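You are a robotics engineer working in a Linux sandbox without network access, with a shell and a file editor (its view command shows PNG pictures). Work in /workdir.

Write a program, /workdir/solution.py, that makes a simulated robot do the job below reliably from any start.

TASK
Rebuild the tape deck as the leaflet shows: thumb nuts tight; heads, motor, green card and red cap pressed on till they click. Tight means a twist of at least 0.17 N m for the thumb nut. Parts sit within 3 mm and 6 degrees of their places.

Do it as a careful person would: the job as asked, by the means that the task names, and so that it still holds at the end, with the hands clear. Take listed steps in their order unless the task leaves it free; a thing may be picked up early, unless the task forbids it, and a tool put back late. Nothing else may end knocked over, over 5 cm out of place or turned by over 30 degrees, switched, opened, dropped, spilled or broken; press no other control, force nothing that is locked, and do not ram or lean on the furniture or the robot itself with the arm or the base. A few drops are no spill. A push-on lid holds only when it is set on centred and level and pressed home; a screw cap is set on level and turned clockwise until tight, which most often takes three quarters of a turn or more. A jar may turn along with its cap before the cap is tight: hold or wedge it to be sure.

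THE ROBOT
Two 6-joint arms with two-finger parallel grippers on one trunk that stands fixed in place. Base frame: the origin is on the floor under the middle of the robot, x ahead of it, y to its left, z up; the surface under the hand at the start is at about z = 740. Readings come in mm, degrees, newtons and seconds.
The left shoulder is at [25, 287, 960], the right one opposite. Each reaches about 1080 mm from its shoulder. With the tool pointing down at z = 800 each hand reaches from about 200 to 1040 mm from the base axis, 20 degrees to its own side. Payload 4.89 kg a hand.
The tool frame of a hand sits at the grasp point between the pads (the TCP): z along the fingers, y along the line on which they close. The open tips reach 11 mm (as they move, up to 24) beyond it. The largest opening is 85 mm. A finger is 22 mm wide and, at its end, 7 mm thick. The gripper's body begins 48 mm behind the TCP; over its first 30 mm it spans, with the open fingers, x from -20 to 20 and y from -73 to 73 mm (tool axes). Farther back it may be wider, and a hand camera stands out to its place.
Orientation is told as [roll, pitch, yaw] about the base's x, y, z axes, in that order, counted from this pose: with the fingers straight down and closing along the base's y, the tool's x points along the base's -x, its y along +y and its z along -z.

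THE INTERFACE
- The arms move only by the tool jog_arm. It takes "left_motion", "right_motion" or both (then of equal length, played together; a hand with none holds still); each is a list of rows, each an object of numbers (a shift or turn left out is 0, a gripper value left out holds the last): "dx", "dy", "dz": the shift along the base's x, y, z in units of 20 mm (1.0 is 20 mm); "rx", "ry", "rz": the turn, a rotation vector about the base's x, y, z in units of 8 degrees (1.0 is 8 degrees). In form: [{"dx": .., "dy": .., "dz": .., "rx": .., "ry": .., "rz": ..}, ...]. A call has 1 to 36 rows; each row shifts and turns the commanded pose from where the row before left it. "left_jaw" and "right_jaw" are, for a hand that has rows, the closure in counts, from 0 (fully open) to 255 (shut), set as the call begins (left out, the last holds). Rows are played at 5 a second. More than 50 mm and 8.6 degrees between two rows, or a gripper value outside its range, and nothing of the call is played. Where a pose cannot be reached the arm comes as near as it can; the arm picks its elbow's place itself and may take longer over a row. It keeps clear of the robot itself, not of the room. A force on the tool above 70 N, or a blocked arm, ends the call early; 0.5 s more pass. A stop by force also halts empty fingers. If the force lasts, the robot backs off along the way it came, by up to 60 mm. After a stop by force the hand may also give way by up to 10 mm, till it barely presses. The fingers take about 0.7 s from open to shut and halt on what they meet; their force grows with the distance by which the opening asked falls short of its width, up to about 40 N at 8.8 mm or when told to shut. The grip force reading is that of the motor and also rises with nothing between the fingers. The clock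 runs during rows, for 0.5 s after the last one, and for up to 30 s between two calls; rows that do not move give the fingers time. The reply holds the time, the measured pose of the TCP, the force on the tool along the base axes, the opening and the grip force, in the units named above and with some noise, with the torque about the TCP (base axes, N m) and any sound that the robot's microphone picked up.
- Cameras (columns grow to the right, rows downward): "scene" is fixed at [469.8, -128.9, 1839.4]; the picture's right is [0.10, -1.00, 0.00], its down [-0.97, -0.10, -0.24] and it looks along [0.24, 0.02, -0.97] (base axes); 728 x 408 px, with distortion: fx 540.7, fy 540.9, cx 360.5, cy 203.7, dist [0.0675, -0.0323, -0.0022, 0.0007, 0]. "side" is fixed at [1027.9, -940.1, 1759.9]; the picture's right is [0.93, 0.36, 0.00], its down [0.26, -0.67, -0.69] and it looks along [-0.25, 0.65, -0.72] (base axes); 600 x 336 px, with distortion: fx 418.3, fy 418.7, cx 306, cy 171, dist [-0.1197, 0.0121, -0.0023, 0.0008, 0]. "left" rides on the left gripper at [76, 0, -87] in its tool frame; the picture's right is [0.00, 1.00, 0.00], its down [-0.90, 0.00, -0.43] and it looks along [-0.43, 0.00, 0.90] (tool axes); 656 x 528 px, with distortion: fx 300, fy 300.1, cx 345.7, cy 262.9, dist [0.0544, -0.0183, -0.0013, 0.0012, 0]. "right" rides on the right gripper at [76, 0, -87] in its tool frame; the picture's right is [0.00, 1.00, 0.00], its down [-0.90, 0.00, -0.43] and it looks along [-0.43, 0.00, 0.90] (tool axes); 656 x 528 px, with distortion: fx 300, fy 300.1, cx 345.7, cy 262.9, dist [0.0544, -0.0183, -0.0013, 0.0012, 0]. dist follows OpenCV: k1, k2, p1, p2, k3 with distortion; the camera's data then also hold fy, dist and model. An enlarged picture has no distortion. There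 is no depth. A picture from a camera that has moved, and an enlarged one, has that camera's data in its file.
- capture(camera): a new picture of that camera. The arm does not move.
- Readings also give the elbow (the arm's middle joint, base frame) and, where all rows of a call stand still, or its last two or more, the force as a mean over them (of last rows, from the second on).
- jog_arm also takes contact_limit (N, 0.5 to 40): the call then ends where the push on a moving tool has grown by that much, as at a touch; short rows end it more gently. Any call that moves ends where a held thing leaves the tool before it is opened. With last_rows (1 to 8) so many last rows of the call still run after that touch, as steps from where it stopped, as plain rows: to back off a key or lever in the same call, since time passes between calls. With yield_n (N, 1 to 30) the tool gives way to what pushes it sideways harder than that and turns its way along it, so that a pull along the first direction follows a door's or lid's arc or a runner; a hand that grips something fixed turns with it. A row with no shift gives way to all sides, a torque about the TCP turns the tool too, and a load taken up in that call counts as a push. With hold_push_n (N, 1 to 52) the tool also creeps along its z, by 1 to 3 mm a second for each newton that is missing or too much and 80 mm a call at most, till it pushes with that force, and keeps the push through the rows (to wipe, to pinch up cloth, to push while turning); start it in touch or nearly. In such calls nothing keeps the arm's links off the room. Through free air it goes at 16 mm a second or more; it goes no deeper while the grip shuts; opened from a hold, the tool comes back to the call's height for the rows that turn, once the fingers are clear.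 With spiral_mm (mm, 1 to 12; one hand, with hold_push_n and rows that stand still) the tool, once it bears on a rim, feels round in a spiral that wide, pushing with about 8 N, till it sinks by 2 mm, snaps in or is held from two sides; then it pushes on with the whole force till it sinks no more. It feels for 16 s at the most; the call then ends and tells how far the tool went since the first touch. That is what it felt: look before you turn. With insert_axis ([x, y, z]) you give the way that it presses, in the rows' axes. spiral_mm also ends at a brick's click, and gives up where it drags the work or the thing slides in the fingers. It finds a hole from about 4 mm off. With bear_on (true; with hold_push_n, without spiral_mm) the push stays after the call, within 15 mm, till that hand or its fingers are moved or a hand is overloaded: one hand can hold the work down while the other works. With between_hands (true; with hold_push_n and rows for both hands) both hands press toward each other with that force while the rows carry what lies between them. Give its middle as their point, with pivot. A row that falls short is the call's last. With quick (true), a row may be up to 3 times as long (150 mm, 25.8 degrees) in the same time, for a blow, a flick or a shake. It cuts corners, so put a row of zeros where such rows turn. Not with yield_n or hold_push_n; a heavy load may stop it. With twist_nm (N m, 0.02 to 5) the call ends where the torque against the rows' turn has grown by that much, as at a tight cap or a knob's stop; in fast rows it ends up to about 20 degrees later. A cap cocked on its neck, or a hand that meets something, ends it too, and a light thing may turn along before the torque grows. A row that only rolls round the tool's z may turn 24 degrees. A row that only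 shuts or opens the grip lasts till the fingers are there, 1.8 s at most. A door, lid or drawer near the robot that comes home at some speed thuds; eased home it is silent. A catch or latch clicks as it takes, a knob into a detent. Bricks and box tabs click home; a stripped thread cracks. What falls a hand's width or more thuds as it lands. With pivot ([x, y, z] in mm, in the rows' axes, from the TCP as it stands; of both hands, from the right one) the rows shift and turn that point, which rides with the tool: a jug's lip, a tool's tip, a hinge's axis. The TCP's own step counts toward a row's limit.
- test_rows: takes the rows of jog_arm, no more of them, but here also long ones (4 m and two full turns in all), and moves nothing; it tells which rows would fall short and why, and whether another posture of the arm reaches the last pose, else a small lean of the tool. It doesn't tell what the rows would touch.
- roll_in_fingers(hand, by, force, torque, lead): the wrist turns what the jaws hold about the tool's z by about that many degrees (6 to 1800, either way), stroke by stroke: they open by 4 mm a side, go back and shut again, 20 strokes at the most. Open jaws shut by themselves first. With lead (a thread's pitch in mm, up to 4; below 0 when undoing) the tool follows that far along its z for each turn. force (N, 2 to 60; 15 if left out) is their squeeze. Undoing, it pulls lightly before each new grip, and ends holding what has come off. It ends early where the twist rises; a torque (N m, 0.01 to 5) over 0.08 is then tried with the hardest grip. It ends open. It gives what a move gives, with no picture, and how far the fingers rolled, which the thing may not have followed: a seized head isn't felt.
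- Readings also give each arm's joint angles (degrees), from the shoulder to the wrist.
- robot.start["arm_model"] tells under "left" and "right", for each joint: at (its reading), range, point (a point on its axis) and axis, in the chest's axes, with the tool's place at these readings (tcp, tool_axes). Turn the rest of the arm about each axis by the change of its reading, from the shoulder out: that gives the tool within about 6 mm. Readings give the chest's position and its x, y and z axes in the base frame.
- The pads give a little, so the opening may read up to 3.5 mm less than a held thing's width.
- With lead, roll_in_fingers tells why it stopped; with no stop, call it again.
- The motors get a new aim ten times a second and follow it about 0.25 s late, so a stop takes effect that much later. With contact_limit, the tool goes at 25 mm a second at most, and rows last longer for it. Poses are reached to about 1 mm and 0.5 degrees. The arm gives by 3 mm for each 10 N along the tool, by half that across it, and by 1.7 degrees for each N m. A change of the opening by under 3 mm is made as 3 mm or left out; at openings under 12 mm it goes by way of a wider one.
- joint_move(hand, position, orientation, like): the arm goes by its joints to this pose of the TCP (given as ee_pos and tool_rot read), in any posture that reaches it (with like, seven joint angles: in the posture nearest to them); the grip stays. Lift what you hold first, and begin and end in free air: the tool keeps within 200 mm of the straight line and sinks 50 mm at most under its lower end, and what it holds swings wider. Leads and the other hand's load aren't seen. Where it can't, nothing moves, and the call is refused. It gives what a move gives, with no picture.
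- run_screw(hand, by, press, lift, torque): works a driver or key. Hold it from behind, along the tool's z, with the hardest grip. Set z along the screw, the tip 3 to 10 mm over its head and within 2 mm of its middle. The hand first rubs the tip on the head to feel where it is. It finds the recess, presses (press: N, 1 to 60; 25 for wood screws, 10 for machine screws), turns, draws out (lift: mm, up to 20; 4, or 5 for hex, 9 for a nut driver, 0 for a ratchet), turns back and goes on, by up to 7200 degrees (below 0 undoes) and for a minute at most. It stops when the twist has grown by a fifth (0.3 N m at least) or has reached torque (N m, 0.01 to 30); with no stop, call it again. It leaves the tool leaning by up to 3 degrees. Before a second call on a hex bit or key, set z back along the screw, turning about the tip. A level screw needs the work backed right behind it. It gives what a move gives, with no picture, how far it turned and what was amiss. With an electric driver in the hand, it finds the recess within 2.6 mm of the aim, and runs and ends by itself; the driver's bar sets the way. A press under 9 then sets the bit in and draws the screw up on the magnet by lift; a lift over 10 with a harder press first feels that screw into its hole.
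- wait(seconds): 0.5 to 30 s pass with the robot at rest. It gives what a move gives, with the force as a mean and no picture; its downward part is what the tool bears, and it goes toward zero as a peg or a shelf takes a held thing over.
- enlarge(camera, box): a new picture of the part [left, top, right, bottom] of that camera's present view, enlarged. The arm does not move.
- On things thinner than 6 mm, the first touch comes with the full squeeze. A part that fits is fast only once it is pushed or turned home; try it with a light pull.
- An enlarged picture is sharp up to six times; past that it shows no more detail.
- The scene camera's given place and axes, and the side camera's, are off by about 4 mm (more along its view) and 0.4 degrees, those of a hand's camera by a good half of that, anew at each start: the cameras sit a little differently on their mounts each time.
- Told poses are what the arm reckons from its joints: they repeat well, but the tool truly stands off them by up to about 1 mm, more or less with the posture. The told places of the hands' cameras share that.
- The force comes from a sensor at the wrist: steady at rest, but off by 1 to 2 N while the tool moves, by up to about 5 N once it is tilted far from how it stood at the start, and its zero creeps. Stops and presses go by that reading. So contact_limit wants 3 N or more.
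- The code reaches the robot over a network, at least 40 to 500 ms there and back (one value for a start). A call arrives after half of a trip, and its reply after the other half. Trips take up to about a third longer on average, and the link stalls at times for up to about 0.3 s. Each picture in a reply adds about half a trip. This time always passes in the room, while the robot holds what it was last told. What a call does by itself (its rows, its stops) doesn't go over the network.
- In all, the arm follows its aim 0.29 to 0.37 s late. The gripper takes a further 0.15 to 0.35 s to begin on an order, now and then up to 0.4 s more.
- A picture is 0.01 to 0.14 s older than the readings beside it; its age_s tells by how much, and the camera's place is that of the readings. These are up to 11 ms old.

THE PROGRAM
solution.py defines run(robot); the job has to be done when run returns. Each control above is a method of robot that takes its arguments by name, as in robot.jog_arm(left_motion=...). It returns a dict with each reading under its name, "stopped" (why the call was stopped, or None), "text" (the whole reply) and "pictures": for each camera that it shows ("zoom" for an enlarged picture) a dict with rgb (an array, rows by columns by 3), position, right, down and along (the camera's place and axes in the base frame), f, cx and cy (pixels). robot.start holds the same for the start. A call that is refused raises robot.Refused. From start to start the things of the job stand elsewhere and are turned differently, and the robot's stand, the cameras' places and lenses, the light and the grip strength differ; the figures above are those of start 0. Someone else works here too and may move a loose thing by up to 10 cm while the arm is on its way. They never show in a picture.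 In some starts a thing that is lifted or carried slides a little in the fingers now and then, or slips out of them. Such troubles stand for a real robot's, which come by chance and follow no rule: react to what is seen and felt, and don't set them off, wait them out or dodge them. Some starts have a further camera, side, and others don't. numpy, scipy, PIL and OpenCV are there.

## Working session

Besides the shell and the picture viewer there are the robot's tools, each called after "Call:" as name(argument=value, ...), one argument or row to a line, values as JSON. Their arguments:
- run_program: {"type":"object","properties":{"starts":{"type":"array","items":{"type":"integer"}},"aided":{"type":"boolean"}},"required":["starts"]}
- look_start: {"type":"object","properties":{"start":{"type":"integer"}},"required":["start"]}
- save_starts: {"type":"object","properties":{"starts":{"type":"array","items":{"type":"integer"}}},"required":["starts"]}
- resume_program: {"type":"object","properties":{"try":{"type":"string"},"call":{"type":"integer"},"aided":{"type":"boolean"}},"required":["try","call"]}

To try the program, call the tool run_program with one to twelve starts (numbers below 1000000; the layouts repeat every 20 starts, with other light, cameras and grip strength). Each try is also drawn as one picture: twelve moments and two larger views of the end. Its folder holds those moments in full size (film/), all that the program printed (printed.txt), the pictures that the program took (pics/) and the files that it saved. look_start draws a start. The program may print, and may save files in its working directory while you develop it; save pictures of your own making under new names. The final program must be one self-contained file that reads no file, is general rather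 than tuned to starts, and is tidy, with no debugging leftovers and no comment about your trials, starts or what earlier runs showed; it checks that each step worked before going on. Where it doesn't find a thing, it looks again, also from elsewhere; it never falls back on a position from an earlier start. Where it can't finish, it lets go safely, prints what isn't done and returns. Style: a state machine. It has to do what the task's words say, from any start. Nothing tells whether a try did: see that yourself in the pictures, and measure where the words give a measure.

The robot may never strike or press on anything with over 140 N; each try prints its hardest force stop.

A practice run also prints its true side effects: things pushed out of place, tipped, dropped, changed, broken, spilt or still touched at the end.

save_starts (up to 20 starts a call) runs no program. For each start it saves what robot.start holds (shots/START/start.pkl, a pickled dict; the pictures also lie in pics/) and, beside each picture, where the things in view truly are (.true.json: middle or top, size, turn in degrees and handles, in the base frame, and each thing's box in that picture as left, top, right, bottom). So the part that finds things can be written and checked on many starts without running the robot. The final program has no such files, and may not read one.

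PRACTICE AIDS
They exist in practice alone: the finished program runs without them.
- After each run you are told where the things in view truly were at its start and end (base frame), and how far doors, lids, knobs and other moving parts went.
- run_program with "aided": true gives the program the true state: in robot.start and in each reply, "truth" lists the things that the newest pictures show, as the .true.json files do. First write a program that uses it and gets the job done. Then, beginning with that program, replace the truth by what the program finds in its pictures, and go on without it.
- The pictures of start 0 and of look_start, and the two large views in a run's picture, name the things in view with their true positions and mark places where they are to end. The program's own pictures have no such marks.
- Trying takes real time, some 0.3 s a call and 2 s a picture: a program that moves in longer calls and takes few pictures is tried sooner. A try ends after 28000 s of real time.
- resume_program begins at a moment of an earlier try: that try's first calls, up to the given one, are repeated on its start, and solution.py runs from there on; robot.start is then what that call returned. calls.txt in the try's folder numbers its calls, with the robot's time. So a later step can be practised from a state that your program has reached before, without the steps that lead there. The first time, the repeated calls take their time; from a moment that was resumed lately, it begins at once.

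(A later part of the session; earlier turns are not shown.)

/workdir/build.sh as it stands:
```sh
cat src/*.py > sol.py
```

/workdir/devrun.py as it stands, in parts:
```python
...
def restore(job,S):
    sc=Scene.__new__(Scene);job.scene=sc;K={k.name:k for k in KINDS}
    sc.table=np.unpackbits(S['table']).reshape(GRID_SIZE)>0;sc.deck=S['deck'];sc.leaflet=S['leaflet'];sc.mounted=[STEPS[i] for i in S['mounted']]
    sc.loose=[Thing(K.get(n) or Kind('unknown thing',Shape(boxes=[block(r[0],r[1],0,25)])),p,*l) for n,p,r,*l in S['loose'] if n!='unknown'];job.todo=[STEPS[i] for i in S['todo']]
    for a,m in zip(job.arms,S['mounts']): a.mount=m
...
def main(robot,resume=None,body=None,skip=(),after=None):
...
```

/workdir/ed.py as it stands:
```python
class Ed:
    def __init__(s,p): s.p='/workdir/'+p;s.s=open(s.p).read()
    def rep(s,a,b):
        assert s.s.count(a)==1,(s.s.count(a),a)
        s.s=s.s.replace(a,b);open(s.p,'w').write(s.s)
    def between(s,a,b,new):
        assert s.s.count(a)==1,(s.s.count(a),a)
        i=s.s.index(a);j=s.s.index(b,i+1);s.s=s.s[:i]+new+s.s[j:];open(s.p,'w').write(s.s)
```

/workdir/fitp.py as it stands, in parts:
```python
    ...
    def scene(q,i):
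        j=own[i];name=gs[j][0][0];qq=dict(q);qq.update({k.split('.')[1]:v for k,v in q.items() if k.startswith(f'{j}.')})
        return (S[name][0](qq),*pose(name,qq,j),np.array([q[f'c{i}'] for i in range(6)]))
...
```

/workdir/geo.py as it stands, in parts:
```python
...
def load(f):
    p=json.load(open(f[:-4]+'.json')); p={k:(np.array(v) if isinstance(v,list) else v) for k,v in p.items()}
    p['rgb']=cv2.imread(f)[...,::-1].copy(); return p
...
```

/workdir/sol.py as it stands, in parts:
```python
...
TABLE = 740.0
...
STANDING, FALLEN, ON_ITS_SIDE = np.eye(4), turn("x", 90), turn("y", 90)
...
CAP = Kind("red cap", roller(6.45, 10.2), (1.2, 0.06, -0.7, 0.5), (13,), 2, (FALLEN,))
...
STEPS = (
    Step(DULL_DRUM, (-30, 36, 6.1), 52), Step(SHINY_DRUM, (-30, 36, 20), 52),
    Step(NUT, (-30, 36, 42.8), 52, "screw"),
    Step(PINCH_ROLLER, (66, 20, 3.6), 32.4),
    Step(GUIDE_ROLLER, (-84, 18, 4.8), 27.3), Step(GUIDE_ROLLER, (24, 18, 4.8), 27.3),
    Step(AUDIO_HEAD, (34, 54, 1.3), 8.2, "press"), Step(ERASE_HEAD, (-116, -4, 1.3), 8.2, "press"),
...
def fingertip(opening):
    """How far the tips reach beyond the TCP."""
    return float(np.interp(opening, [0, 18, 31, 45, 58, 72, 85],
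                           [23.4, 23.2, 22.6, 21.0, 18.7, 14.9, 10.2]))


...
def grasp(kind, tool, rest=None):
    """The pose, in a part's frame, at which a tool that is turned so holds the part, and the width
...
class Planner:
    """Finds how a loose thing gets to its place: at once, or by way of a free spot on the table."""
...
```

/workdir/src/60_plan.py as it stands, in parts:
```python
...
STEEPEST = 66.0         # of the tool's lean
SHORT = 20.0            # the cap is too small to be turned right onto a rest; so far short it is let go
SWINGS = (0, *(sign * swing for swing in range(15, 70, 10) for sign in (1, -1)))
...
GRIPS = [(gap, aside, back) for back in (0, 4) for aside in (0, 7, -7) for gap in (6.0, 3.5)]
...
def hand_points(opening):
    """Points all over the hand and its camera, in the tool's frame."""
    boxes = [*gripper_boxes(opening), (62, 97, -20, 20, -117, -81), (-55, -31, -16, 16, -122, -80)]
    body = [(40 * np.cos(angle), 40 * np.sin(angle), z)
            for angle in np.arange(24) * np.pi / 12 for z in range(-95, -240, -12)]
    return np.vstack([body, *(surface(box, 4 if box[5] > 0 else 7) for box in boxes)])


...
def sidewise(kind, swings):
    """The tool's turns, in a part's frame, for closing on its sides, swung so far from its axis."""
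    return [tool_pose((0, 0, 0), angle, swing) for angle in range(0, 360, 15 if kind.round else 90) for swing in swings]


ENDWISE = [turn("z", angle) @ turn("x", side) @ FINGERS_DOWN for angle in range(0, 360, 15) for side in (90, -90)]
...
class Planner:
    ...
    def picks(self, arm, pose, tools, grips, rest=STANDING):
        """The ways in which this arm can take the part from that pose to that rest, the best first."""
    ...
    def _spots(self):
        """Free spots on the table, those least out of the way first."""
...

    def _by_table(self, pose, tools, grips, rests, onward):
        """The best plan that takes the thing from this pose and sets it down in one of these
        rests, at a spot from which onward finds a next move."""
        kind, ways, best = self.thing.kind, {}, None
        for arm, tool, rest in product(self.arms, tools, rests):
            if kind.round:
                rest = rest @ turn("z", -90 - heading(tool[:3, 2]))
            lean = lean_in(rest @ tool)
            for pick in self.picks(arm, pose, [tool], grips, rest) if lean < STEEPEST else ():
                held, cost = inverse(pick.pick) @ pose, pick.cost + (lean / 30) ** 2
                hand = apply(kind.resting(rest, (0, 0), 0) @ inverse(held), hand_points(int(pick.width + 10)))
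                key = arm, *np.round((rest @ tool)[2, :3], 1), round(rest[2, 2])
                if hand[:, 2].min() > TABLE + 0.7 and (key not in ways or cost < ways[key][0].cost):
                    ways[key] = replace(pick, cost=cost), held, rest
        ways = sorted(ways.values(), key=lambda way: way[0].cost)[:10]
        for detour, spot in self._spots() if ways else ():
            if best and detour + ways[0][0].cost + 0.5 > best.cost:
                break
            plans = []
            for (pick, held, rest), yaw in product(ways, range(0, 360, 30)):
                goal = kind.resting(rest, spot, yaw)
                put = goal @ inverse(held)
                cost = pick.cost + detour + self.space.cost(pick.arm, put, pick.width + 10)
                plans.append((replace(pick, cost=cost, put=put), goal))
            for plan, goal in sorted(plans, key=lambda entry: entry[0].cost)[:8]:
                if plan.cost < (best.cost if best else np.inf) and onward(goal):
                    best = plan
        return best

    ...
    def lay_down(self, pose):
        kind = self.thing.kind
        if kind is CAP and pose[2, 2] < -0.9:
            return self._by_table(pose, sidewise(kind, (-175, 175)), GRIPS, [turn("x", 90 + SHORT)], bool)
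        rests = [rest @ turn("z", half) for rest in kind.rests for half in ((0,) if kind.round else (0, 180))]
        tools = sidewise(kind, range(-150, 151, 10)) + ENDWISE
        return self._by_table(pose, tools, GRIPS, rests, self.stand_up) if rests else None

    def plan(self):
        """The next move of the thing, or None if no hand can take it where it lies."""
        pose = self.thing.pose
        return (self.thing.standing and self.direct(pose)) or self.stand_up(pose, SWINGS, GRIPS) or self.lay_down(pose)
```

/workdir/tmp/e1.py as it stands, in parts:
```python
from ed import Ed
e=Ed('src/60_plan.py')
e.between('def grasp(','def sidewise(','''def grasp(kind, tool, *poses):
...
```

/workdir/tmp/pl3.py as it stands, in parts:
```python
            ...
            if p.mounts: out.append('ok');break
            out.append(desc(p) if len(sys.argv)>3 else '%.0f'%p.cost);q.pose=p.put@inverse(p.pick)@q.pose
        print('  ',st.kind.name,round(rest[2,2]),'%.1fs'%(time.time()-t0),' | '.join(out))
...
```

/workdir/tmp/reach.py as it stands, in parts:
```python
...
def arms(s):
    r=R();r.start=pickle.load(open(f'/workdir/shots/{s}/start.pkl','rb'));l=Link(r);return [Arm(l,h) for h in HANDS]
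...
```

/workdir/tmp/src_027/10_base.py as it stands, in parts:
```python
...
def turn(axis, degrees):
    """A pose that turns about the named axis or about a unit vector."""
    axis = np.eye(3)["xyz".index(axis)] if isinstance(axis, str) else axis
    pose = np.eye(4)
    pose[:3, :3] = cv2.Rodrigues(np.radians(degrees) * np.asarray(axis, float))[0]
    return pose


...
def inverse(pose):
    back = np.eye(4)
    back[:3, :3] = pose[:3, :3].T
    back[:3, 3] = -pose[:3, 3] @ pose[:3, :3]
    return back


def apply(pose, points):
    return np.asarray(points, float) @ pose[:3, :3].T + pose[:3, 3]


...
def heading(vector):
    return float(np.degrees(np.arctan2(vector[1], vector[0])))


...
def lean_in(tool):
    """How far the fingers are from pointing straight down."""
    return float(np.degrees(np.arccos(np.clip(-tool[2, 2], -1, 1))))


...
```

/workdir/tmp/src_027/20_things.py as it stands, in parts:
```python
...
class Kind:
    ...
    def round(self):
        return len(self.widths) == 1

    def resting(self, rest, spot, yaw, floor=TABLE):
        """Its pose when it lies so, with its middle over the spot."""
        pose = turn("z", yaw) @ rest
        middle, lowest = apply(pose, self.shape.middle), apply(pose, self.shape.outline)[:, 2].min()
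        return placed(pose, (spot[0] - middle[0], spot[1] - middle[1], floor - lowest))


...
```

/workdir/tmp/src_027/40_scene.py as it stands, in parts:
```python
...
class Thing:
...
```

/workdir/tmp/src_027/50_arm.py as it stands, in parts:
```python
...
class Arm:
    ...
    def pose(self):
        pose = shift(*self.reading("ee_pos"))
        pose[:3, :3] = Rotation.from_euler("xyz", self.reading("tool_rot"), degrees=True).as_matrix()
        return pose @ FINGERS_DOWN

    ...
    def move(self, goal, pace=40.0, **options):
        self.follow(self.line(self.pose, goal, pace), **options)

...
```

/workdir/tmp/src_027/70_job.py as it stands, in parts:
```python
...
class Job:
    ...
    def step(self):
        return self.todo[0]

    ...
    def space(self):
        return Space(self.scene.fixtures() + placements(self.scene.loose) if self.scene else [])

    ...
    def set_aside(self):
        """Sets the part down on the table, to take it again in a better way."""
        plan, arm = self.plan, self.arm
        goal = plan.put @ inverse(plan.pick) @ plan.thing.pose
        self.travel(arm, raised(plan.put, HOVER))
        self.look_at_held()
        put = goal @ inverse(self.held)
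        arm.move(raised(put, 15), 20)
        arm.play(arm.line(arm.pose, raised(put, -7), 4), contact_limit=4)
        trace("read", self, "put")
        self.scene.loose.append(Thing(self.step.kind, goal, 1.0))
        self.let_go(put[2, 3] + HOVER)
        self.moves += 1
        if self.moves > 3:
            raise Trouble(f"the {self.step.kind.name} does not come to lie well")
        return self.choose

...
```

```bash
cd /workdir && grep -o "('red cap_[^)]*)" runs/020_start50/log.txt | head -3; python3 - <<'E'
from ed import Ed
e=Ed('src/60_plan.py')
e.rep('[turn("x", 90 + SHORT)], bool)','[turn("x", 90 + SHORT)], self.stand_up)')
e=Ed('src/70_job.py')
e.rep('''        self.scene.loose.append(Thing(self.step.kind, goal, 1.0))
''','''        self.scene.loose.append(Thing(self.step.kind, goal, 1.0))
        if not self.scene.loose[-1].standing:
            self.fallen.add(self.step.kind)
''')
E
sed -i "s/q.pose=p.put@inverse(p.pick)@q.pose/q.pose=p.put@inverse(p.pick)@q.pose\n            if k is CAP: q.pose=k.resting(STANDING if q.pose[2,2]>.9 else FALLEN,q.middle,heading(q.pose[:3,2])+90)/" tmp/pl3.py
sh build.sh; (python3 tmp/pl3.py 11 inv v &  python3 tmp/pl3.py 12 lie v > tmp/o2.txt; wait; cat tmp/o2.txt)
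```

```text
('red cap_', [817.0, 253.0], 0.86)
   thumb nut -1 1.1s r 6.6 w25 (525,-295,766 y4 l40)>(606,-225,765 y-0 l-50) | r 6.2 w25 (643,-225,765 y0 l45)>(612,-225,765 y0 l-45) | ok
   pinch roller -1 1.6s r 6.0 w17 (514,-310,766 y-4 l-40)>(665,-250,765 y-0 l50) | r 5.5 w17 (635,-250,766 y-0 l-45)>(667,-250,766 y-0 l45) | ok
   guide roller -1 1.8s r 6.6 w13 (767,-190,766 y5 l-40)>(900,-266,765 y-90 l50) | r 8.4 w13 (900,-237,767 y-90 l-35)>(900,-270,764 y-90 l55) | ok
   guide roller -1 1.4s l 5.8 w13 (605,39,766 y-21 l40)>(611,-17,765 y-30 l-50) | r 6.9 w13 (637,-32,767 y150 l-35)>(625,-5,764 y90 l55) | ok
   audio head -1 0.3s l 6.4 w22 (634,79,765 y-5 l-50)>(761,231,766 y30 l40) | l 5.9 w22 (739,218,766 y30 l-45)>(759,240,766 y60 l45) | ok
   erase head -1 0.4s l 8.5 w16 (856,320,767 y-134 l-30)>(782,238,763 y60 l60) | l 5.8 w16 (769,215,767 y60 l-35)>(785,242,764 y60 l55) | ok
   red cap -1 0.2s NONE [885. -59. 745.]
   green card -1 1.5s r 6.5 w40 (779,-265,767 y55 l-40)>(900,-285,765 y-90 l45) | r 9.8 w40 (900,-262,764 y90 l50)>(733,215,766 y30 l-45) | ok
   motor -1 1.1s r 6.0 w24 (606,-393,769 y-3 l40)>(637,-325,765 y-0 l-50) | r 5.6 w24 (662,-325,765 y0 l45)>(637,-325,768 y0 l-45) | ok
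   thumb nut -1 1.5s r 6.1 w25 (636,-32,765 y26 l-50)>(615,-41,766 y30 l40) | r 5.9 w25 (584,-59,765 y30 l-45)>(611,-43,765 y30 l45) | ok
   thumb nut -1 1.0s l 6.8 w25 (581,420,766 y15 l40)>(656,225,765 y0 l-50) | l 6.0 w25 (693,225,765 y-0 l45)>(662,225,765 y-0 l-45) | ok
Still running in the background as job /tmp/bash_jobs.1000/60953578172a (pid 8002).
```

```bash
cd /workdir && sleep 5; cat tmp/o2.txt; ps aux | grep pl3 | head
```

```text
agent     8035  0.0  0.0   4320  2648 ?        S    20:12   0:00 grep pl3
```

```bash
cd /workdir && pkill -f pl3.py; python3 - <<'E'
from ed import Ed
e=Ed('src/60_plan.py')
e.between('    def _by_table(','    def plan(','''    def _ways(self, pose, tools, grips, rests):
        """The best picks, each with the part's pose in the hand, that turn the thing onto one of these rests."""
        kind, ways = self.thing.kind, {}
        for arm, tool, rest in product(self.arms, tools, rests):
            if kind.round:
                rest = rest @ turn("z", -90 - heading(tool[:3, 2]))
            lean = lean_in(rest @ tool)
            for pick in self.picks(arm, pose, [tool], grips, rest) if lean < STEEPEST else ():
                held, cost = inverse(pick.pick) @ pose, pick.cost + (lean / 30) ** 2
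                hand = apply(kind.resting(rest, (0, 0), 0) @ inverse(held), hand_points(int(pick.width + 10)))
                key = arm, *np.round((rest @ tool)[2, :3], 1), round(rest[2, 2])
                if hand[:, 2].min() > TABLE + 0.7 and (key not in ways or cost < ways[key][0].cost):
                    ways[key] = replace(pick, cost=cost), held, rest
        return sorted(ways.values(), key=lambda way: way[0].cost)[:10]

    def _by_table(self, ways, onward=None):
        """The best plan that sets the thing down in one of these ways, at a spot from which onward
        finds a next move."""
        best = None
        for detour, spot in self._spots() if ways else ():
            if best and detour + ways[0][0].cost + 0.5 > best.cost:
                break
            plans = []
            for (pick, held, rest), yaw in product(ways, range(0, 360, 30)):
                goal = self.thing.kind.resting(rest, spot, yaw)
                put = goal @ inverse(held)
                cost = pick.cost + detour + self.space.cost(pick.arm, put, pick.width + 10)
                plans.append((replace(pick, cost=cost, put=put), goal))
            for plan, goal in sorted(plans, key=lambda entry: entry[0].cost)[:8]:
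                if plan.cost < (best.cost if best else np.inf) and (not onward or onward(goal)):
                    best = plan
        return best

    def stand_up(self, pose):
        kind = self.thing.kind
        if kind is CAP and pose[2, 2] < 0.9:
            return self._by_table(self._ways(pose, sidewise(kind, (-85, 85)), GRIPS, [turn("x", SHORT)]))
        return self._by_table(self._ways(pose, sidewise(kind, SWINGS), GRIPS, [STANDING]), self.direct)

    def lay_down(self, pose):
        kind = self.thing.kind
        if kind is CAP and pose[2, 2] < -0.9:
            return self._by_table(self._ways(pose, sidewise(kind, (-175, 175)), GRIPS, [turn("x", 90 + SHORT)]))
        rests = [rest @ turn("z", half) for rest in kind.rests for half in ((0,) if kind.round else (0, 180))]
        ways = self._ways(pose, sidewise(kind, range(-150, 151, 10)) + ENDWISE, GRIPS, rests)
        return self._by_table(ways, lambda goal: self._ways(goal, sidewise(kind, (-45, 45)), GRIPS[:1], [STANDING]))

''')
e.rep('self.stand_up(pose, SWINGS, GRIPS) or','self.stand_up(pose) or')
E
sh build.sh; (timeout 300 python3 -u tmp/pl3.py 11 inv v > tmp/o1.txt &  timeout 300 python3 -u tmp/pl3.py 12 lie v > tmp/o2.txt; wait; grep -E 'cap|NONE' tmp/o1.txt; cat tmp/o2.txt)
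```

```text
   red cap -1 0.2s NONE [885. -59. 745.]
   thumb nut 0 0.3s l 6.2 w25 (625,368,765 y-22 l45)>(637,350,765 y-0 l-45) | ok
   pinch roller 0 0.3s r 13.1 w17 (781,-333,771 y53 l-25)>(850,-322,763 y-90 l65) | ok
   guide roller 0 0.3s r 7.1 w13 (865,-403,766 y-75 l-45)>(850,-319,766 y-90 l45) | ok
   guide roller 0 0.4s r 5.9 w13 (598,-255,766 y-29 l-45)>(669,-250,766 y-0 l45) | ok
   audio head 0 0.1s l 6.5 w22 (898,346,766 y47 l-45)>(900,368,766 y90 l45) | ok
   audio head 0 0.1s l 6.8 w16 (520,356,766 y54 l-45)>(615,200,766 y-0 l45) | ok
   erase head 0 0.1s r 6.3 w14 (573,-308,766 y5 l-45)>(668,-250,766 y-0 l45) | ok
   erase head 0 0.1s l 6.1 w16 (518,384,766 y49 l45)>(656,225,766 y0 l-45) | ok
   red cap 0 0.2s l 6.5 w13 (569,228,766 y59 l-5)>(615,200,761 y-0 l65) | ok
   green card 0 0.1s r 7.4 w40 (618,-243,765 y71 l-40)>(668,-240,764 y30 l55) | ok
   motor 0 0.9s r 2.2 w24 (900,-22,768 y18 l-20)>(894,-225,768 y-0 l-20) | r 5.5 w24 (888,-225,765 y0 l-45)>(900,-238,768 y-90 l45) | ok
   thumb nut 0 0.2s l 6.8 w25 (828,363,767 y119 l-35)>(825,364,764 y90 l55) | ok
   thumb nut 0 0.3s l 6.6 w25 (608,344,765 y25 l-45)>(688,250,765 y0 l45) | ok
```

```bash
cd /workdir && cat > tmp/pl4.py <<'E'
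import sys,time,pickle;sys.path[:0]=['/workdir','/workdir/tmp']
import devrun
from sol import *
from reach import arms
class J: pass
j=J();j.arms=arms(0);devrun.restore(j,pickle.load(open('/workdir/runs/020_start51/ck/53.pkl','rb')));sc=j.scene
st=STEPS[8];k=st.kind
t=[t for t in sc.loose if t.kind is st.kind][0]
for spot in (t.middle,(885,-59)):
    pose=k.resting(turn('x',180),spot,30);t.pose=pose
    pl=Planner(sc,j.arms,t,st)
    w=pl._ways(pose, sidewise(k, (-175, 175)), GRIPS, [turn("x", 90 + SHORT)])
    print(len(w),pl.plan())
    tool=sidewise(k,(175,))[0];rest=turn('x',110)@turn("z", -90 - heading(tool[:3, 2]))
    g,w=grasp(k,tool,pose,rest);print(apply(g,(0,0,fingertip(13))),lean_in(rest@tool))
E
python3 tmp/pl4.py | cut -c1-200
```

```text
2 Plan(cost=np.float64(6.218845133711718), arm=<sol.Arm object at 0x7fcdc9874590>, thing=Thing(kind=Kind(name='red cap', shape=<sol.Shape object at 0x7fcdc9b0b750>, colour=(1.2, 0.06, -0.7, 0.5), widt
       [ 0.,  0., -1.,  0.],
       [ 0.,  1.,  0.,  0.],
       [ 0.,  0.,  0.,  1.]]),), off_centre=0.0), pose=array([[  0.87,   0.5 ,   0.  , 529.07],
       [  0.5 ,  -0.87,  -0.  , 283.13],
       [  0.  ,   0.  ,  -1.  , 750.2 ],
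       [  0.  ,   0.  ,   0.  ,   1.  ]]), likeness=0.9885963523792008), width=13, opening=25.0, pick=array([[ -1.  ,   0.  ,   0.09, 522.18],
       [  0.  ,   1.  ,  -0.  , 283.13],
       [ -0.09,  -0.  ,  -1.  , 765.63],
       [  0.  ,   0.  ,   0.  ,   1.  ]]), put=array([[ -0.42,   0.  ,  -0.91, 616.93],
       [  0.  ,   1.  ,   0.  , 200.  ],
       [  0.91,  -0.  ,  -0.42, 761.3 ],
       [  0.  ,   0.  ,   0.  ,   1.  ]]), mounts=False)
[-4.86  0.    7.74] 65.0
0 None
[-4.86  0.    7.74] 65.0
```

```bash
cd /workdir && cat > solution.py <<'E'
import sys; sys.path[:0]=['/workdir','/workdir/tmp']
import devrun
def run(robot): devrun.main(robot)
E
cp solution.py tmp/wrap.py; sh build.sh; rm -rf tmp/src_027; cp -r src tmp/src_027; df -h . | tail -1; du -sh runs
```

```text
/dev/vda        252G   12G   70G  15% /
11G	runs
```

Call:
run_program(
  starts=[54,55,56,57,58,59,60,61],
)

```text
start 54: the program ran to its end; ended at 1751 s after 659 calls; force stops 0; side effects: none; picture: runs/027_start54/film.png
truly, at the start (base frame, mm): deck chassis middle [808.0, -73.0, 779.0], turned -90.0 degrees; dull drum half middle [767.0, 171.0, 752.0], turned 6.0 degrees; shiny drum half middle [904.0, -277.0, 751.0], turned 176.0 degrees; large cam gear middle [785.0, 268.0, 749.0], turned 104.0 degrees; reel table middle [1015.0, -391.0, 751.0], turned -79.0 degrees; reel table middle [1049.0, 238.0, 751.0], turned -146.0 degrees; idler gear middle [686.0, -428.0, 748.0], turned -84.0 degrees; small gear middle [590.0, 173.0, 748.0], turned 125.0 degrees; guide roller middle [780.0, -316.0, 750.0], turned -170.0 degrees; guide roller middle [811.0, 108.0, 750.0], turned -105.0 degrees; pinch roller middle [799.0, -528.0, 751.0], turned 174.0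 degrees; bridge bar middle [613.0, -160.0, 744.0], turned 74.0 degrees; roller cap middle [933.0, 75.0, 745.0], turned 36.0 degrees; loading motor middle [826.0, -296.0, 752.0], turned 108.0 degrees; erase head middle [694.0, 201.0, 747.0], turned 156.0 degrees; audio head middle [871.0, -433.0, 748.0], turned -120.0 degrees
truly, at the end (base frame, mm): deck chassis middle [808.0, -72.0, 779.0], turned -89.0 degrees; dull drum half middle [844.0, -42.0, 782.0], turned 126.0 degrees; shiny drum half middle [844.0, -42.0, 795.0], turned 177.0 degrees; large cam gear middle [751.0, -171.0, 775.0], turned 75.0 degrees; reel table middle [751.0, -7.0, 777.0], turned -79.0 degrees; reel table middle [752.0, -97.0, 777.0], turned -175.0 degrees; idler gear middle [752.0, -52.0, 774.0], turned -39.0 degrees; small gear middle [791.0, -177.0, 774.0], turned 126.0 degrees; guide roller middle [826.0, -96.0, 779.0], turned -95.0 degrees; guide roller middle [825.0, 12.0, 779.0], turned -149.0 degrees; pinch roller middle [829.0, -138.0, 779.0], turned 115.0 degrees; bridge bar middle [890.0, -72.0, 804.0], turned 90.0 degrees; roller cap middle [828.0, -138.0, 796.0], turned 33.0 degrees; loading motor middle [831.0, -182.0, 783.0], turned 105.0 degrees; erase head middle [803.0, 44.0, 779.0], turned -89.0 degrees; audio head middle [862.0, -106.0, 779.0], turned -90.0 degrees
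The tape deck is rebuilt.

start 55: the program ran to its end; ended at 1652 s after 591 calls; force stops 0; side effects: none; picture: runs/027_start55/film.png
truly, at the start (base frame, mm): deck chassis middle [775.0, -108.0, 779.0], turned -94.0 degrees; dull drum half middle [811.0, 357.0, 752.0], turned -102.0 degrees; shiny drum half middle [748.0, -327.0, 751.0], turned -30.0 degrees; large cam gear middle [833.0, 168.0, 749.0], turned 163.0 degrees; reel table middle [636.0, -303.0, 751.0], turned 94.0 degrees; reel table middle [711.0, 163.0, 751.0], turned 147.0 degrees; idler gear middle [833.0, -502.0, 748.0], turned -70.0 degrees; small gear middle [573.0, 30.0, 748.0], turned 33.0 degrees; guide roller middle [835.0, -388.0, 750.0], turned -123.0 degrees; guide roller middle [713.0, 103.0, 750.0], turned -48.0 degrees; pinch roller middle [917.0, -98.0, 751.0], turned 100.0 degrees; bridge bar middle [637.0, -118.0, 744.0], turned -90.0 degrees; roller cap middle [582.0, -93.0, 745.0], turned -129.0 degrees; loading motor middle [950.0, -399.0, 752.0], turned -2.0 degrees; erase head middle [595.0, -169.0, 747.0], turned -171.0 degrees; audio head middle [715.0, -507.0, 748.0], turned 24.0 degrees
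truly, at the end (base frame, mm): deck chassis middle [775.0, -107.0, 779.0], turned -94.0 degrees; dull drum half middle [814.0, -80.0, 782.0], turned 106.0 degrees; shiny drum half middle [814.0, -79.0, 795.0], turned -18.0 degrees; large cam gear middle [712.0, -201.0, 775.0], turned 129.0 degrees; reel table middle [724.0, -38.0, 777.0], turned 60.0 degrees; reel table middle [718.0, -128.0, 777.0], turned 113.0 degrees; idler gear middle [721.0, -83.0, 774.0], turned 2.0 degrees; small gear middle [752.0, -210.0, 774.0], turned 15.0 degrees; guide roller middle [792.0, -133.0, 779.0], turned -113.0 degrees; guide roller middle [799.0, -25.0, 779.0], turned 25.0 degrees; pinch roller middle [791.0, -174.0, 779.0], turned 81.0 degrees; bridge bar middle [858.0, -113.0, 804.0], turned -94.0 degrees; roller cap middle [791.0, -175.0, 796.0], turned -115.0 degrees; loading motor middle [791.0, -219.0, 783.0], turned 145.0 degrees; erase head middle [779.0, 9.0, 779.0], turned 87.0 degrees; audio head middle [827.0, -145.0, 778.0], turned 86.0 degrees
The tape deck is rebuilt.

start 56: the program ran to its end; ended at 2007 s after 626 calls; force stops 0; side effects: none; picture: runs/027_start56/film.png
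truly, at the start (base frame, mm): deck chassis middle [642.0, -103.0, 779.0], turned -88.0 degrees; dull drum half middle [674.0, 103.0, 752.0], turned 81.0 degrees; shiny drum half middle [516.0, -526.0, 751.0], turned 145.0 degrees; large cam gear middle [796.0, 193.0, 749.0], turned 171.0 degrees; reel table middle [692.0, -344.0, 751.0], turned 0.0 degrees; reel table middle [868.0, 288.0, 751.0], turned -130.0 degrees; idler gear middle [794.0, -499.0, 748.0], turned 85.0 degrees; small gear middle [626.0, 331.0, 748.0], turned -97.0 degrees; guide roller middle [720.0, -461.0, 750.0], turned -34.0 degrees; guide roller middle [726.0, 197.0, 750.0], turned 64.0 degrees; pinch roller middle [610.0, -309.0, 751.0], turned 36.0 degrees; bridge bar middle [504.0, -41.0, 744.0], turned -90.0 degrees; roller cap middle [612.0, 248.0, 745.0], turned 87.0 degrees; loading motor middle [724.0, -504.0, 752.0], turned -79.0 degrees; erase head middle [436.0, 176.0, 747.0], turned 120.0 degrees; audio head middle [536.0, -392.0, 748.0], turned -89.0 degrees
truly, at the end (base frame, mm): deck chassis middle [642.0, -105.0, 779.0], turned -88.0 degrees; dull drum half middle [677.0, -73.0, 782.0], turned -157.0 degrees; shiny drum half middle [677.0, -74.0, 795.0], turned 178.0 degrees; large cam gear middle [587.0, -204.0, 775.0], turned 172.0 degrees; reel table middle [584.0, -41.0, 777.0], turned -27.0 degrees; reel table middle [587.0, -130.0, 777.0], turned -172.0 degrees; idler gear middle [585.0, -85.0, 774.0], turned 131.0 degrees; small gear middle [628.0, -209.0, 774.0], turned -140.0 degrees; guide roller middle [661.0, -129.0, 779.0], turned 73.0 degrees; guide roller middle [657.0, -20.0, 779.0], turned -9.0 degrees; pinch roller middle [664.0, -170.0, 779.0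], turned -23.0 degrees; bridge bar middle [723.0, -102.0, 804.0], turned -88.0 degrees; roller cap middle [664.0, -170.0, 796.0], turned 148.0 degrees; loading motor middle [668.0, -214.0, 783.0], turned 171.0 degrees; erase head middle [634.0, 11.0, 779.0], turned 92.0 degrees; audio head middle [697.0, -137.0, 779.0], turned -88.0 degrees
The tape deck is rebuilt.

start 57: the program ran to its end; ended at 1779 s after 608 calls; force stops 0; side effects: none; picture: runs/027_start57/film.png
truly, at the start (base frame, mm): deck chassis middle [722.0, -16.0, 779.0], turned -82.0 degrees; dull drum half middle [536.0, 243.0, 752.0], turned -76.0 degrees; shiny drum half middle [751.0, -442.0, 751.0], turned 15.0 degrees; large cam gear middle [668.0, 350.0, 749.0], turned 12.0 degrees; reel table middle [605.0, -262.0, 751.0], turned -55.0 degrees; reel table middle [978.0, 200.0, 751.0], turned -79.0 degrees; idler gear middle [719.0, -248.0, 748.0], turned -47.0 degrees; small gear middle [507.0, 128.0, 748.0], turned -78.0 degrees; guide roller middle [479.0, -288.0, 750.0], turned 83.0 degrees; guide roller middle [701.0, 239.0, 750.0], turned 76.0 degrees; pinch roller middle [473.0, -324.0, 751.0], turned -157.0 degrees; bridge bar middle [573.0, -65.0, 744.0], turned -90.0 degrees; roller cap middle [776.0, 201.0, 745.0], turned 100.0 degrees; loading motor middle [686.0, -325.0, 752.0], turned -54.0 degrees; erase head middle [525.0, -5.0, 747.0], turned -70.0 degrees; audio head middle [794.0, -194.0, 748.0], turned 85.0 degrees
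truly, at the end (base frame, mm): deck chassis middle [722.0, -15.0, 779.0], turned -82.0 degrees; dull drum half middle [754.0, 19.0, 782.0], turned 37.0 degrees; shiny drum half middle [754.0, 20.0, 795.0], turned 37.0 degrees; large cam gear middle [678.0, -120.0, 775.0], turned -26.0 degrees; reel table middle [658.0, 42.0, 777.0], turned -92.0 degrees; reel table middle [670.0, -47.0, 777.0], turned -26.0 degrees; idler gear middle [664.0, -2.0, 774.0], turned 21.0 degrees; small gear middle [719.0, -121.0, 774.0], turned -100.0 degrees; guide roller middle [743.0, -37.0, 779.0], turned 151.0 degrees; guide roller middle [728.0, 71.0, 779.0], turned 9.0 degrees; pinch roller middle [751.0, -78.0, 779.0], turned 166.0 degrees; bridge bar middle [803.0, -4.0, 804.0], turned 98.0 degrees; roller cap middle [751.0, -78.0, 796.0], turned 153.0 degrees; loading motor middle [759.0, -121.0, 783.0], turned 158.0 degrees; erase head middle [702.0, 99.0, 778.0], turned 98.0 degrees; audio head middle [780.0, -42.0, 778.0], turned 98.0 degrees
The tape deck is rebuilt.

start 58: the program ran to its end; ended at 2159 s after 679 calls; force stops 0; side effects: none; picture: runs/027_start58/film.png
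truly, at the start (base frame, mm): deck chassis middle [650.0, -114.0, 779.0], turned -90.0 degrees; dull drum half middle [779.0, 83.0, 752.0], turned 115.0 degrees; shiny drum half middle [723.0, -460.0, 751.0], turned 117.0 degrees; large cam gear middle [476.0, 244.0, 749.0], turned -67.0 degrees; reel table middle [643.0, -340.0, 751.0], turned -100.0 degrees; reel table middle [668.0, 118.0, 751.0], turned -57.0 degrees; idler gear middle [473.0, -385.0, 748.0], turned 16.0 degrees; small gear middle [765.0, 295.0, 748.0], turned -89.0 degrees; guide roller middle [498.0, -252.0, 750.0], turned 22.0 degrees; guide roller middle [595.0, 263.0, 750.0], turned 5.0 degrees; pinch roller middle [489.0, -328.0, 751.0], turned 145.0 degrees; bridge bar middle [498.0, -41.0, 744.0], turned -92.0 degrees; roller cap middle [523.0, 146.0, 745.0], turned 82.0 degrees; loading motor middle [798.0, -198.0, 752.0], turned 125.0 degrees; erase head middle [558.0, 85.0, 747.0], turned 155.0 degrees; audio head middle [523.0, -578.0, 748.0], turned 147.0 degrees
truly, at the end (base frame, mm): deck chassis middle [650.0, -114.0, 779.0], turned -90.0 degrees; dull drum half middle [687.0, -84.0, 782.0], turned -125.0 degrees; shiny drum half middle [687.0, -84.0, 795.0], turned 132.0 degrees; large cam gear middle [593.0, -212.0, 775.0], turned -67.0 degrees; reel table middle [595.0, -48.0, 777.0], turned -130.0 degrees; reel table middle [594.0, -138.0, 777.0], turned -12.0 degrees; idler gear middle [595.0, -93.0, 774.0], turned 61.0 degrees; small gear middle [633.0, -219.0, 774.0], turned -134.0 degrees; guide roller middle [668.0, -30.0, 779.0], turned 126.0 degrees; guide roller middle [669.0, -138.0, 779.0], turned -69.0 degrees; pinch roller middle [670.0, -180.0, 779.0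], turned 146.0 degrees; bridge bar middle [732.0, -114.0, 804.0], turned 90.0 degrees; roller cap middle [670.0, -180.0, 796.0], turned 140.0 degrees; loading motor middle [673.0, -224.0, 783.0], turned 135.0 degrees; erase head middle [646.0, 2.0, 778.0], turned -90.0 degrees; audio head middle [704.0, -148.0, 779.0], turned -90.0 degrees
The tape deck is rebuilt.

start 59: the program ran to its end; ended at 1472 s after 523 calls; force stops 0; side effects: none; picture: runs/027_start59/film.png
truly, at the start (base frame, mm): deck chassis middle [627.0, 98.0, 779.0], turned -90.0 degrees; dull drum half middle [694.0, 509.0, 752.0], turned 174.0 degrees; shiny drum half middle [604.0, -166.0, 751.0], turned -3.0 degrees; large cam gear middle [482.0, 425.0, 749.0], turned 45.0 degrees; reel table middle [476.0, -91.0, 751.0], turned -141.0 degrees; reel table middle [590.0, 458.0, 751.0], turned -59.0 degrees; idler gear middle [821.0, -203.0, 748.0], turned -169.0 degrees; small gear middle [487.0, 218.0, 748.0], turned -170.0 degrees; guide roller middle [538.0, -366.0, 750.0], turned 66.0 degrees; guide roller middle [473.0, 108.0, 750.0], turned 18.0 degrees; pinch roller middle [386.0, -82.0, 751.0], turned -113.0 degrees; bridge bar middle [436.0, 129.0, 744.0], turned -89.0 degrees; roller cap middle [362.0, 303.0, 745.0], turned 25.0 degrees; loading motor middle [495.0, -267.0, 752.0], turned 61.0 degrees; erase head middle [473.0, 300.0, 747.0], turned 1.0 degrees; audio head middle [443.0, -171.0, 748.0], turned -10.0 degrees
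truly, at the end (base frame, mm): deck chassis middle [627.0, 99.0, 779.0], turned -90.0 degrees; dull drum half middle [663.0, 129.0, 782.0], turned 10.0 degrees; shiny drum half middle [663.0, 129.0, 795.0], turned -3.0 degrees; large cam gear middle [570.0, 0.0, 775.0], turned 15.0 degrees; reel table middle [571.0, 164.0, 777.0], turned -156.0 degrees; reel table middle [571.0, 75.0, 777.0], turned -73.0 degrees; idler gear middle [571.0, 120.0, 774.0], turned -138.0 degrees; small gear middle [610.0, -5.0, 774.0], turned 175.0 degrees; guide roller middle [645.0, 75.0, 779.0], turned 142.0 degrees; guide roller middle [644.0, 182.0, 779.0], turned -57.0 degrees; pinch roller middle [647.0, 33.0, 779.0], turned -97.0 degrees; bridge bar middle [708.0, 99.0, 804.0], turned 90.0 degrees; roller cap middle [647.0, 33.0, 796.0], turned 85.0 degrees; loading motor middle [650.0, -11.0, 783.0], turned -149.0 degrees; erase head middle [622.0, 215.0, 779.0], turned 91.0 degrees; audio head middle [681.0, 65.0, 778.0], turned -90.0 degrees
The tape deck is rebuilt.

start 60: the program ran to its end; ended at 1866 s after 639 calls; force stops 1, the hardest at 70 N; side effects: none; picture: runs/027_start60/film.png
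truly, at the start (base frame, mm): deck chassis middle [757.0, -58.0, 779.0], turned 179.0 degrees; dull drum half middle [862.0, 433.0, 752.0], turned 102.0 degrees; shiny drum half middle [850.0, -237.0, 751.0], turned 84.0 degrees; large cam gear middle [673.0, 372.0, 749.0], turned 135.0 degrees; reel table middle [872.0, -374.0, 751.0], turned 6.0 degrees; reel table middle [963.0, 279.0, 751.0], turned -162.0 degrees; idler gear middle [557.0, -418.0, 748.0], turned 36.0 degrees; small gear middle [693.0, 141.0, 748.0], turned 155.0 degrees; guide roller middle [808.0, -362.0, 750.0], turned 68.0 degrees; guide roller middle [868.0, 131.0, 750.0], turned -119.0 degrees; pinch roller middle [611.0, -306.0, 751.0], turned 43.0 degrees; bridge bar middle [554.0, -32.0, 744.0], turned 81.0 degrees; roller cap middle [679.0, 79.0, 745.0], turned -112.0 degrees; loading motor middle [645.0, -201.0, 752.0], turned -21.0 degrees; erase head middle [613.0, 199.0, 747.0], turned 112.0 degrees; audio head middle [766.0, -332.0, 748.0], turned 16.0 degrees
truly, at the end (base frame, mm): deck chassis middle [758.0, -59.0, 779.0], turned 179.0 degrees; dull drum half middle [787.0, -96.0, 782.0], turned -79.0 degrees; shiny drum half middle [787.0, -96.0, 795.0], turned 98.0 degrees; large cam gear middle [661.0, 1.0, 775.0], turned 103.0 degrees; reel table middle [825.0, -5.0, 777.0], turned -21.0 degrees; reel table middle [735.0, -2.0, 777.0], turned -148.0 degrees; idler gear middle [780.0, -4.0, 774.0], turned 79.0 degrees; small gear middle [654.0, -39.0, 774.0], turned 169.0 degrees; guide roller middle [733.0, -77.0, 779.0], turned 67.0 degrees; guide roller middle [841.0, -79.0, 779.0], turned -106.0 degrees; pinch roller middle [691.0, -78.0, 779.0], turned 102.0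 degrees; bridge bar middle [756.0, -141.0, 804.0], turned 179.0 degrees; roller cap middle [691.0, -78.0, 796.0], turned -97.0 degrees; loading motor middle [647.0, -79.0, 783.0], turned -165.0 degrees; erase head middle [874.0, -58.0, 778.0], turned -1.0 degrees; audio head middle [722.0, -112.0, 778.0], turned 179.0 degrees
The tape deck is rebuilt.

start 61: the program ran to its end; ended at 1771 s after 648 calls; force stops 0; side effects: none; picture: runs/027_start61/film.png
truly, at the start (base frame, mm): deck chassis middle [809.0, -75.0, 779.0], turned -88.0 degrees; dull drum half middle [1089.0, 176.0, 752.0], turned 161.0 degrees; shiny drum half middle [859.0, -352.0, 751.0], turned -115.0 degrees; large cam gear middle [825.0, 154.0, 749.0], turned 150.0 degrees; reel table middle [624.0, -440.0, 751.0], turned 141.0 degrees; reel table middle [1005.0, 277.0, 751.0], turned 97.0 degrees; idler gear middle [579.0, -161.0, 748.0], turned 106.0 degrees; small gear middle [792.0, 356.0, 748.0], turned 33.0 degrees; guide roller middle [788.0, -271.0, 750.0], turned 153.0 degrees; guide roller middle [711.0, 267.0, 750.0], turned 77.0 degrees; pinch roller middle [658.0, -364.0, 751.0], turned 152.0 degrees; bridge bar middle [647.0, -13.0, 744.0], turned -98.0 degrees; roller cap middle [843.0, 262.0, 745.0], turned 63.0 degrees; loading motor middle [629.0, -234.0, 752.0], turned -58.0 degrees; erase head middle [803.0, 233.0, 747.0], turned -16.0 degrees; audio head middle [770.0, -385.0, 748.0], turned 32.0 degrees
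truly, at the end (base frame, mm): deck chassis middle [809.0, -75.0, 779.0], turned -88.0 degrees; dull drum half middle [844.0, -43.0, 782.0], turned -167.0 degrees; shiny drum half middle [844.0, -43.0, 795.0], turned -113.0 degrees; large cam gear middle [754.0, -175.0, 775.0], turned 152.0 degrees; reel table middle [751.0, -11.0, 777.0], turned 158.0 degrees; reel table middle [754.0, -101.0, 777.0], turned 70.0 degrees; idler gear middle [752.0, -56.0, 774.0], turned 48.0 degrees; small gear middle [795.0, -180.0, 774.0], turned 35.0 degrees; guide roller middle [824.0, 10.0, 779.0], turned -129.0 degrees; guide roller middle [828.0, -98.0, 779.0], turned 154.0 degrees; pinch roller middle [831.0, -140.0, 779.0], turned 139.0 degrees; bridge bar middle [891.0, -72.0, 804.0], turned -88.0 degrees; roller cap middle [831.0, -140.0, 796.0], turned 79.0 degrees; loading motor middle [835.0, -184.0, 783.0], turned 152.0 degrees; erase head middle [801.0, 41.0, 779.0], turned -88.0 degrees; audio head middle [864.0, -107.0, 778.0], turned 93.0 degrees
The tape deck is rebuilt.
```

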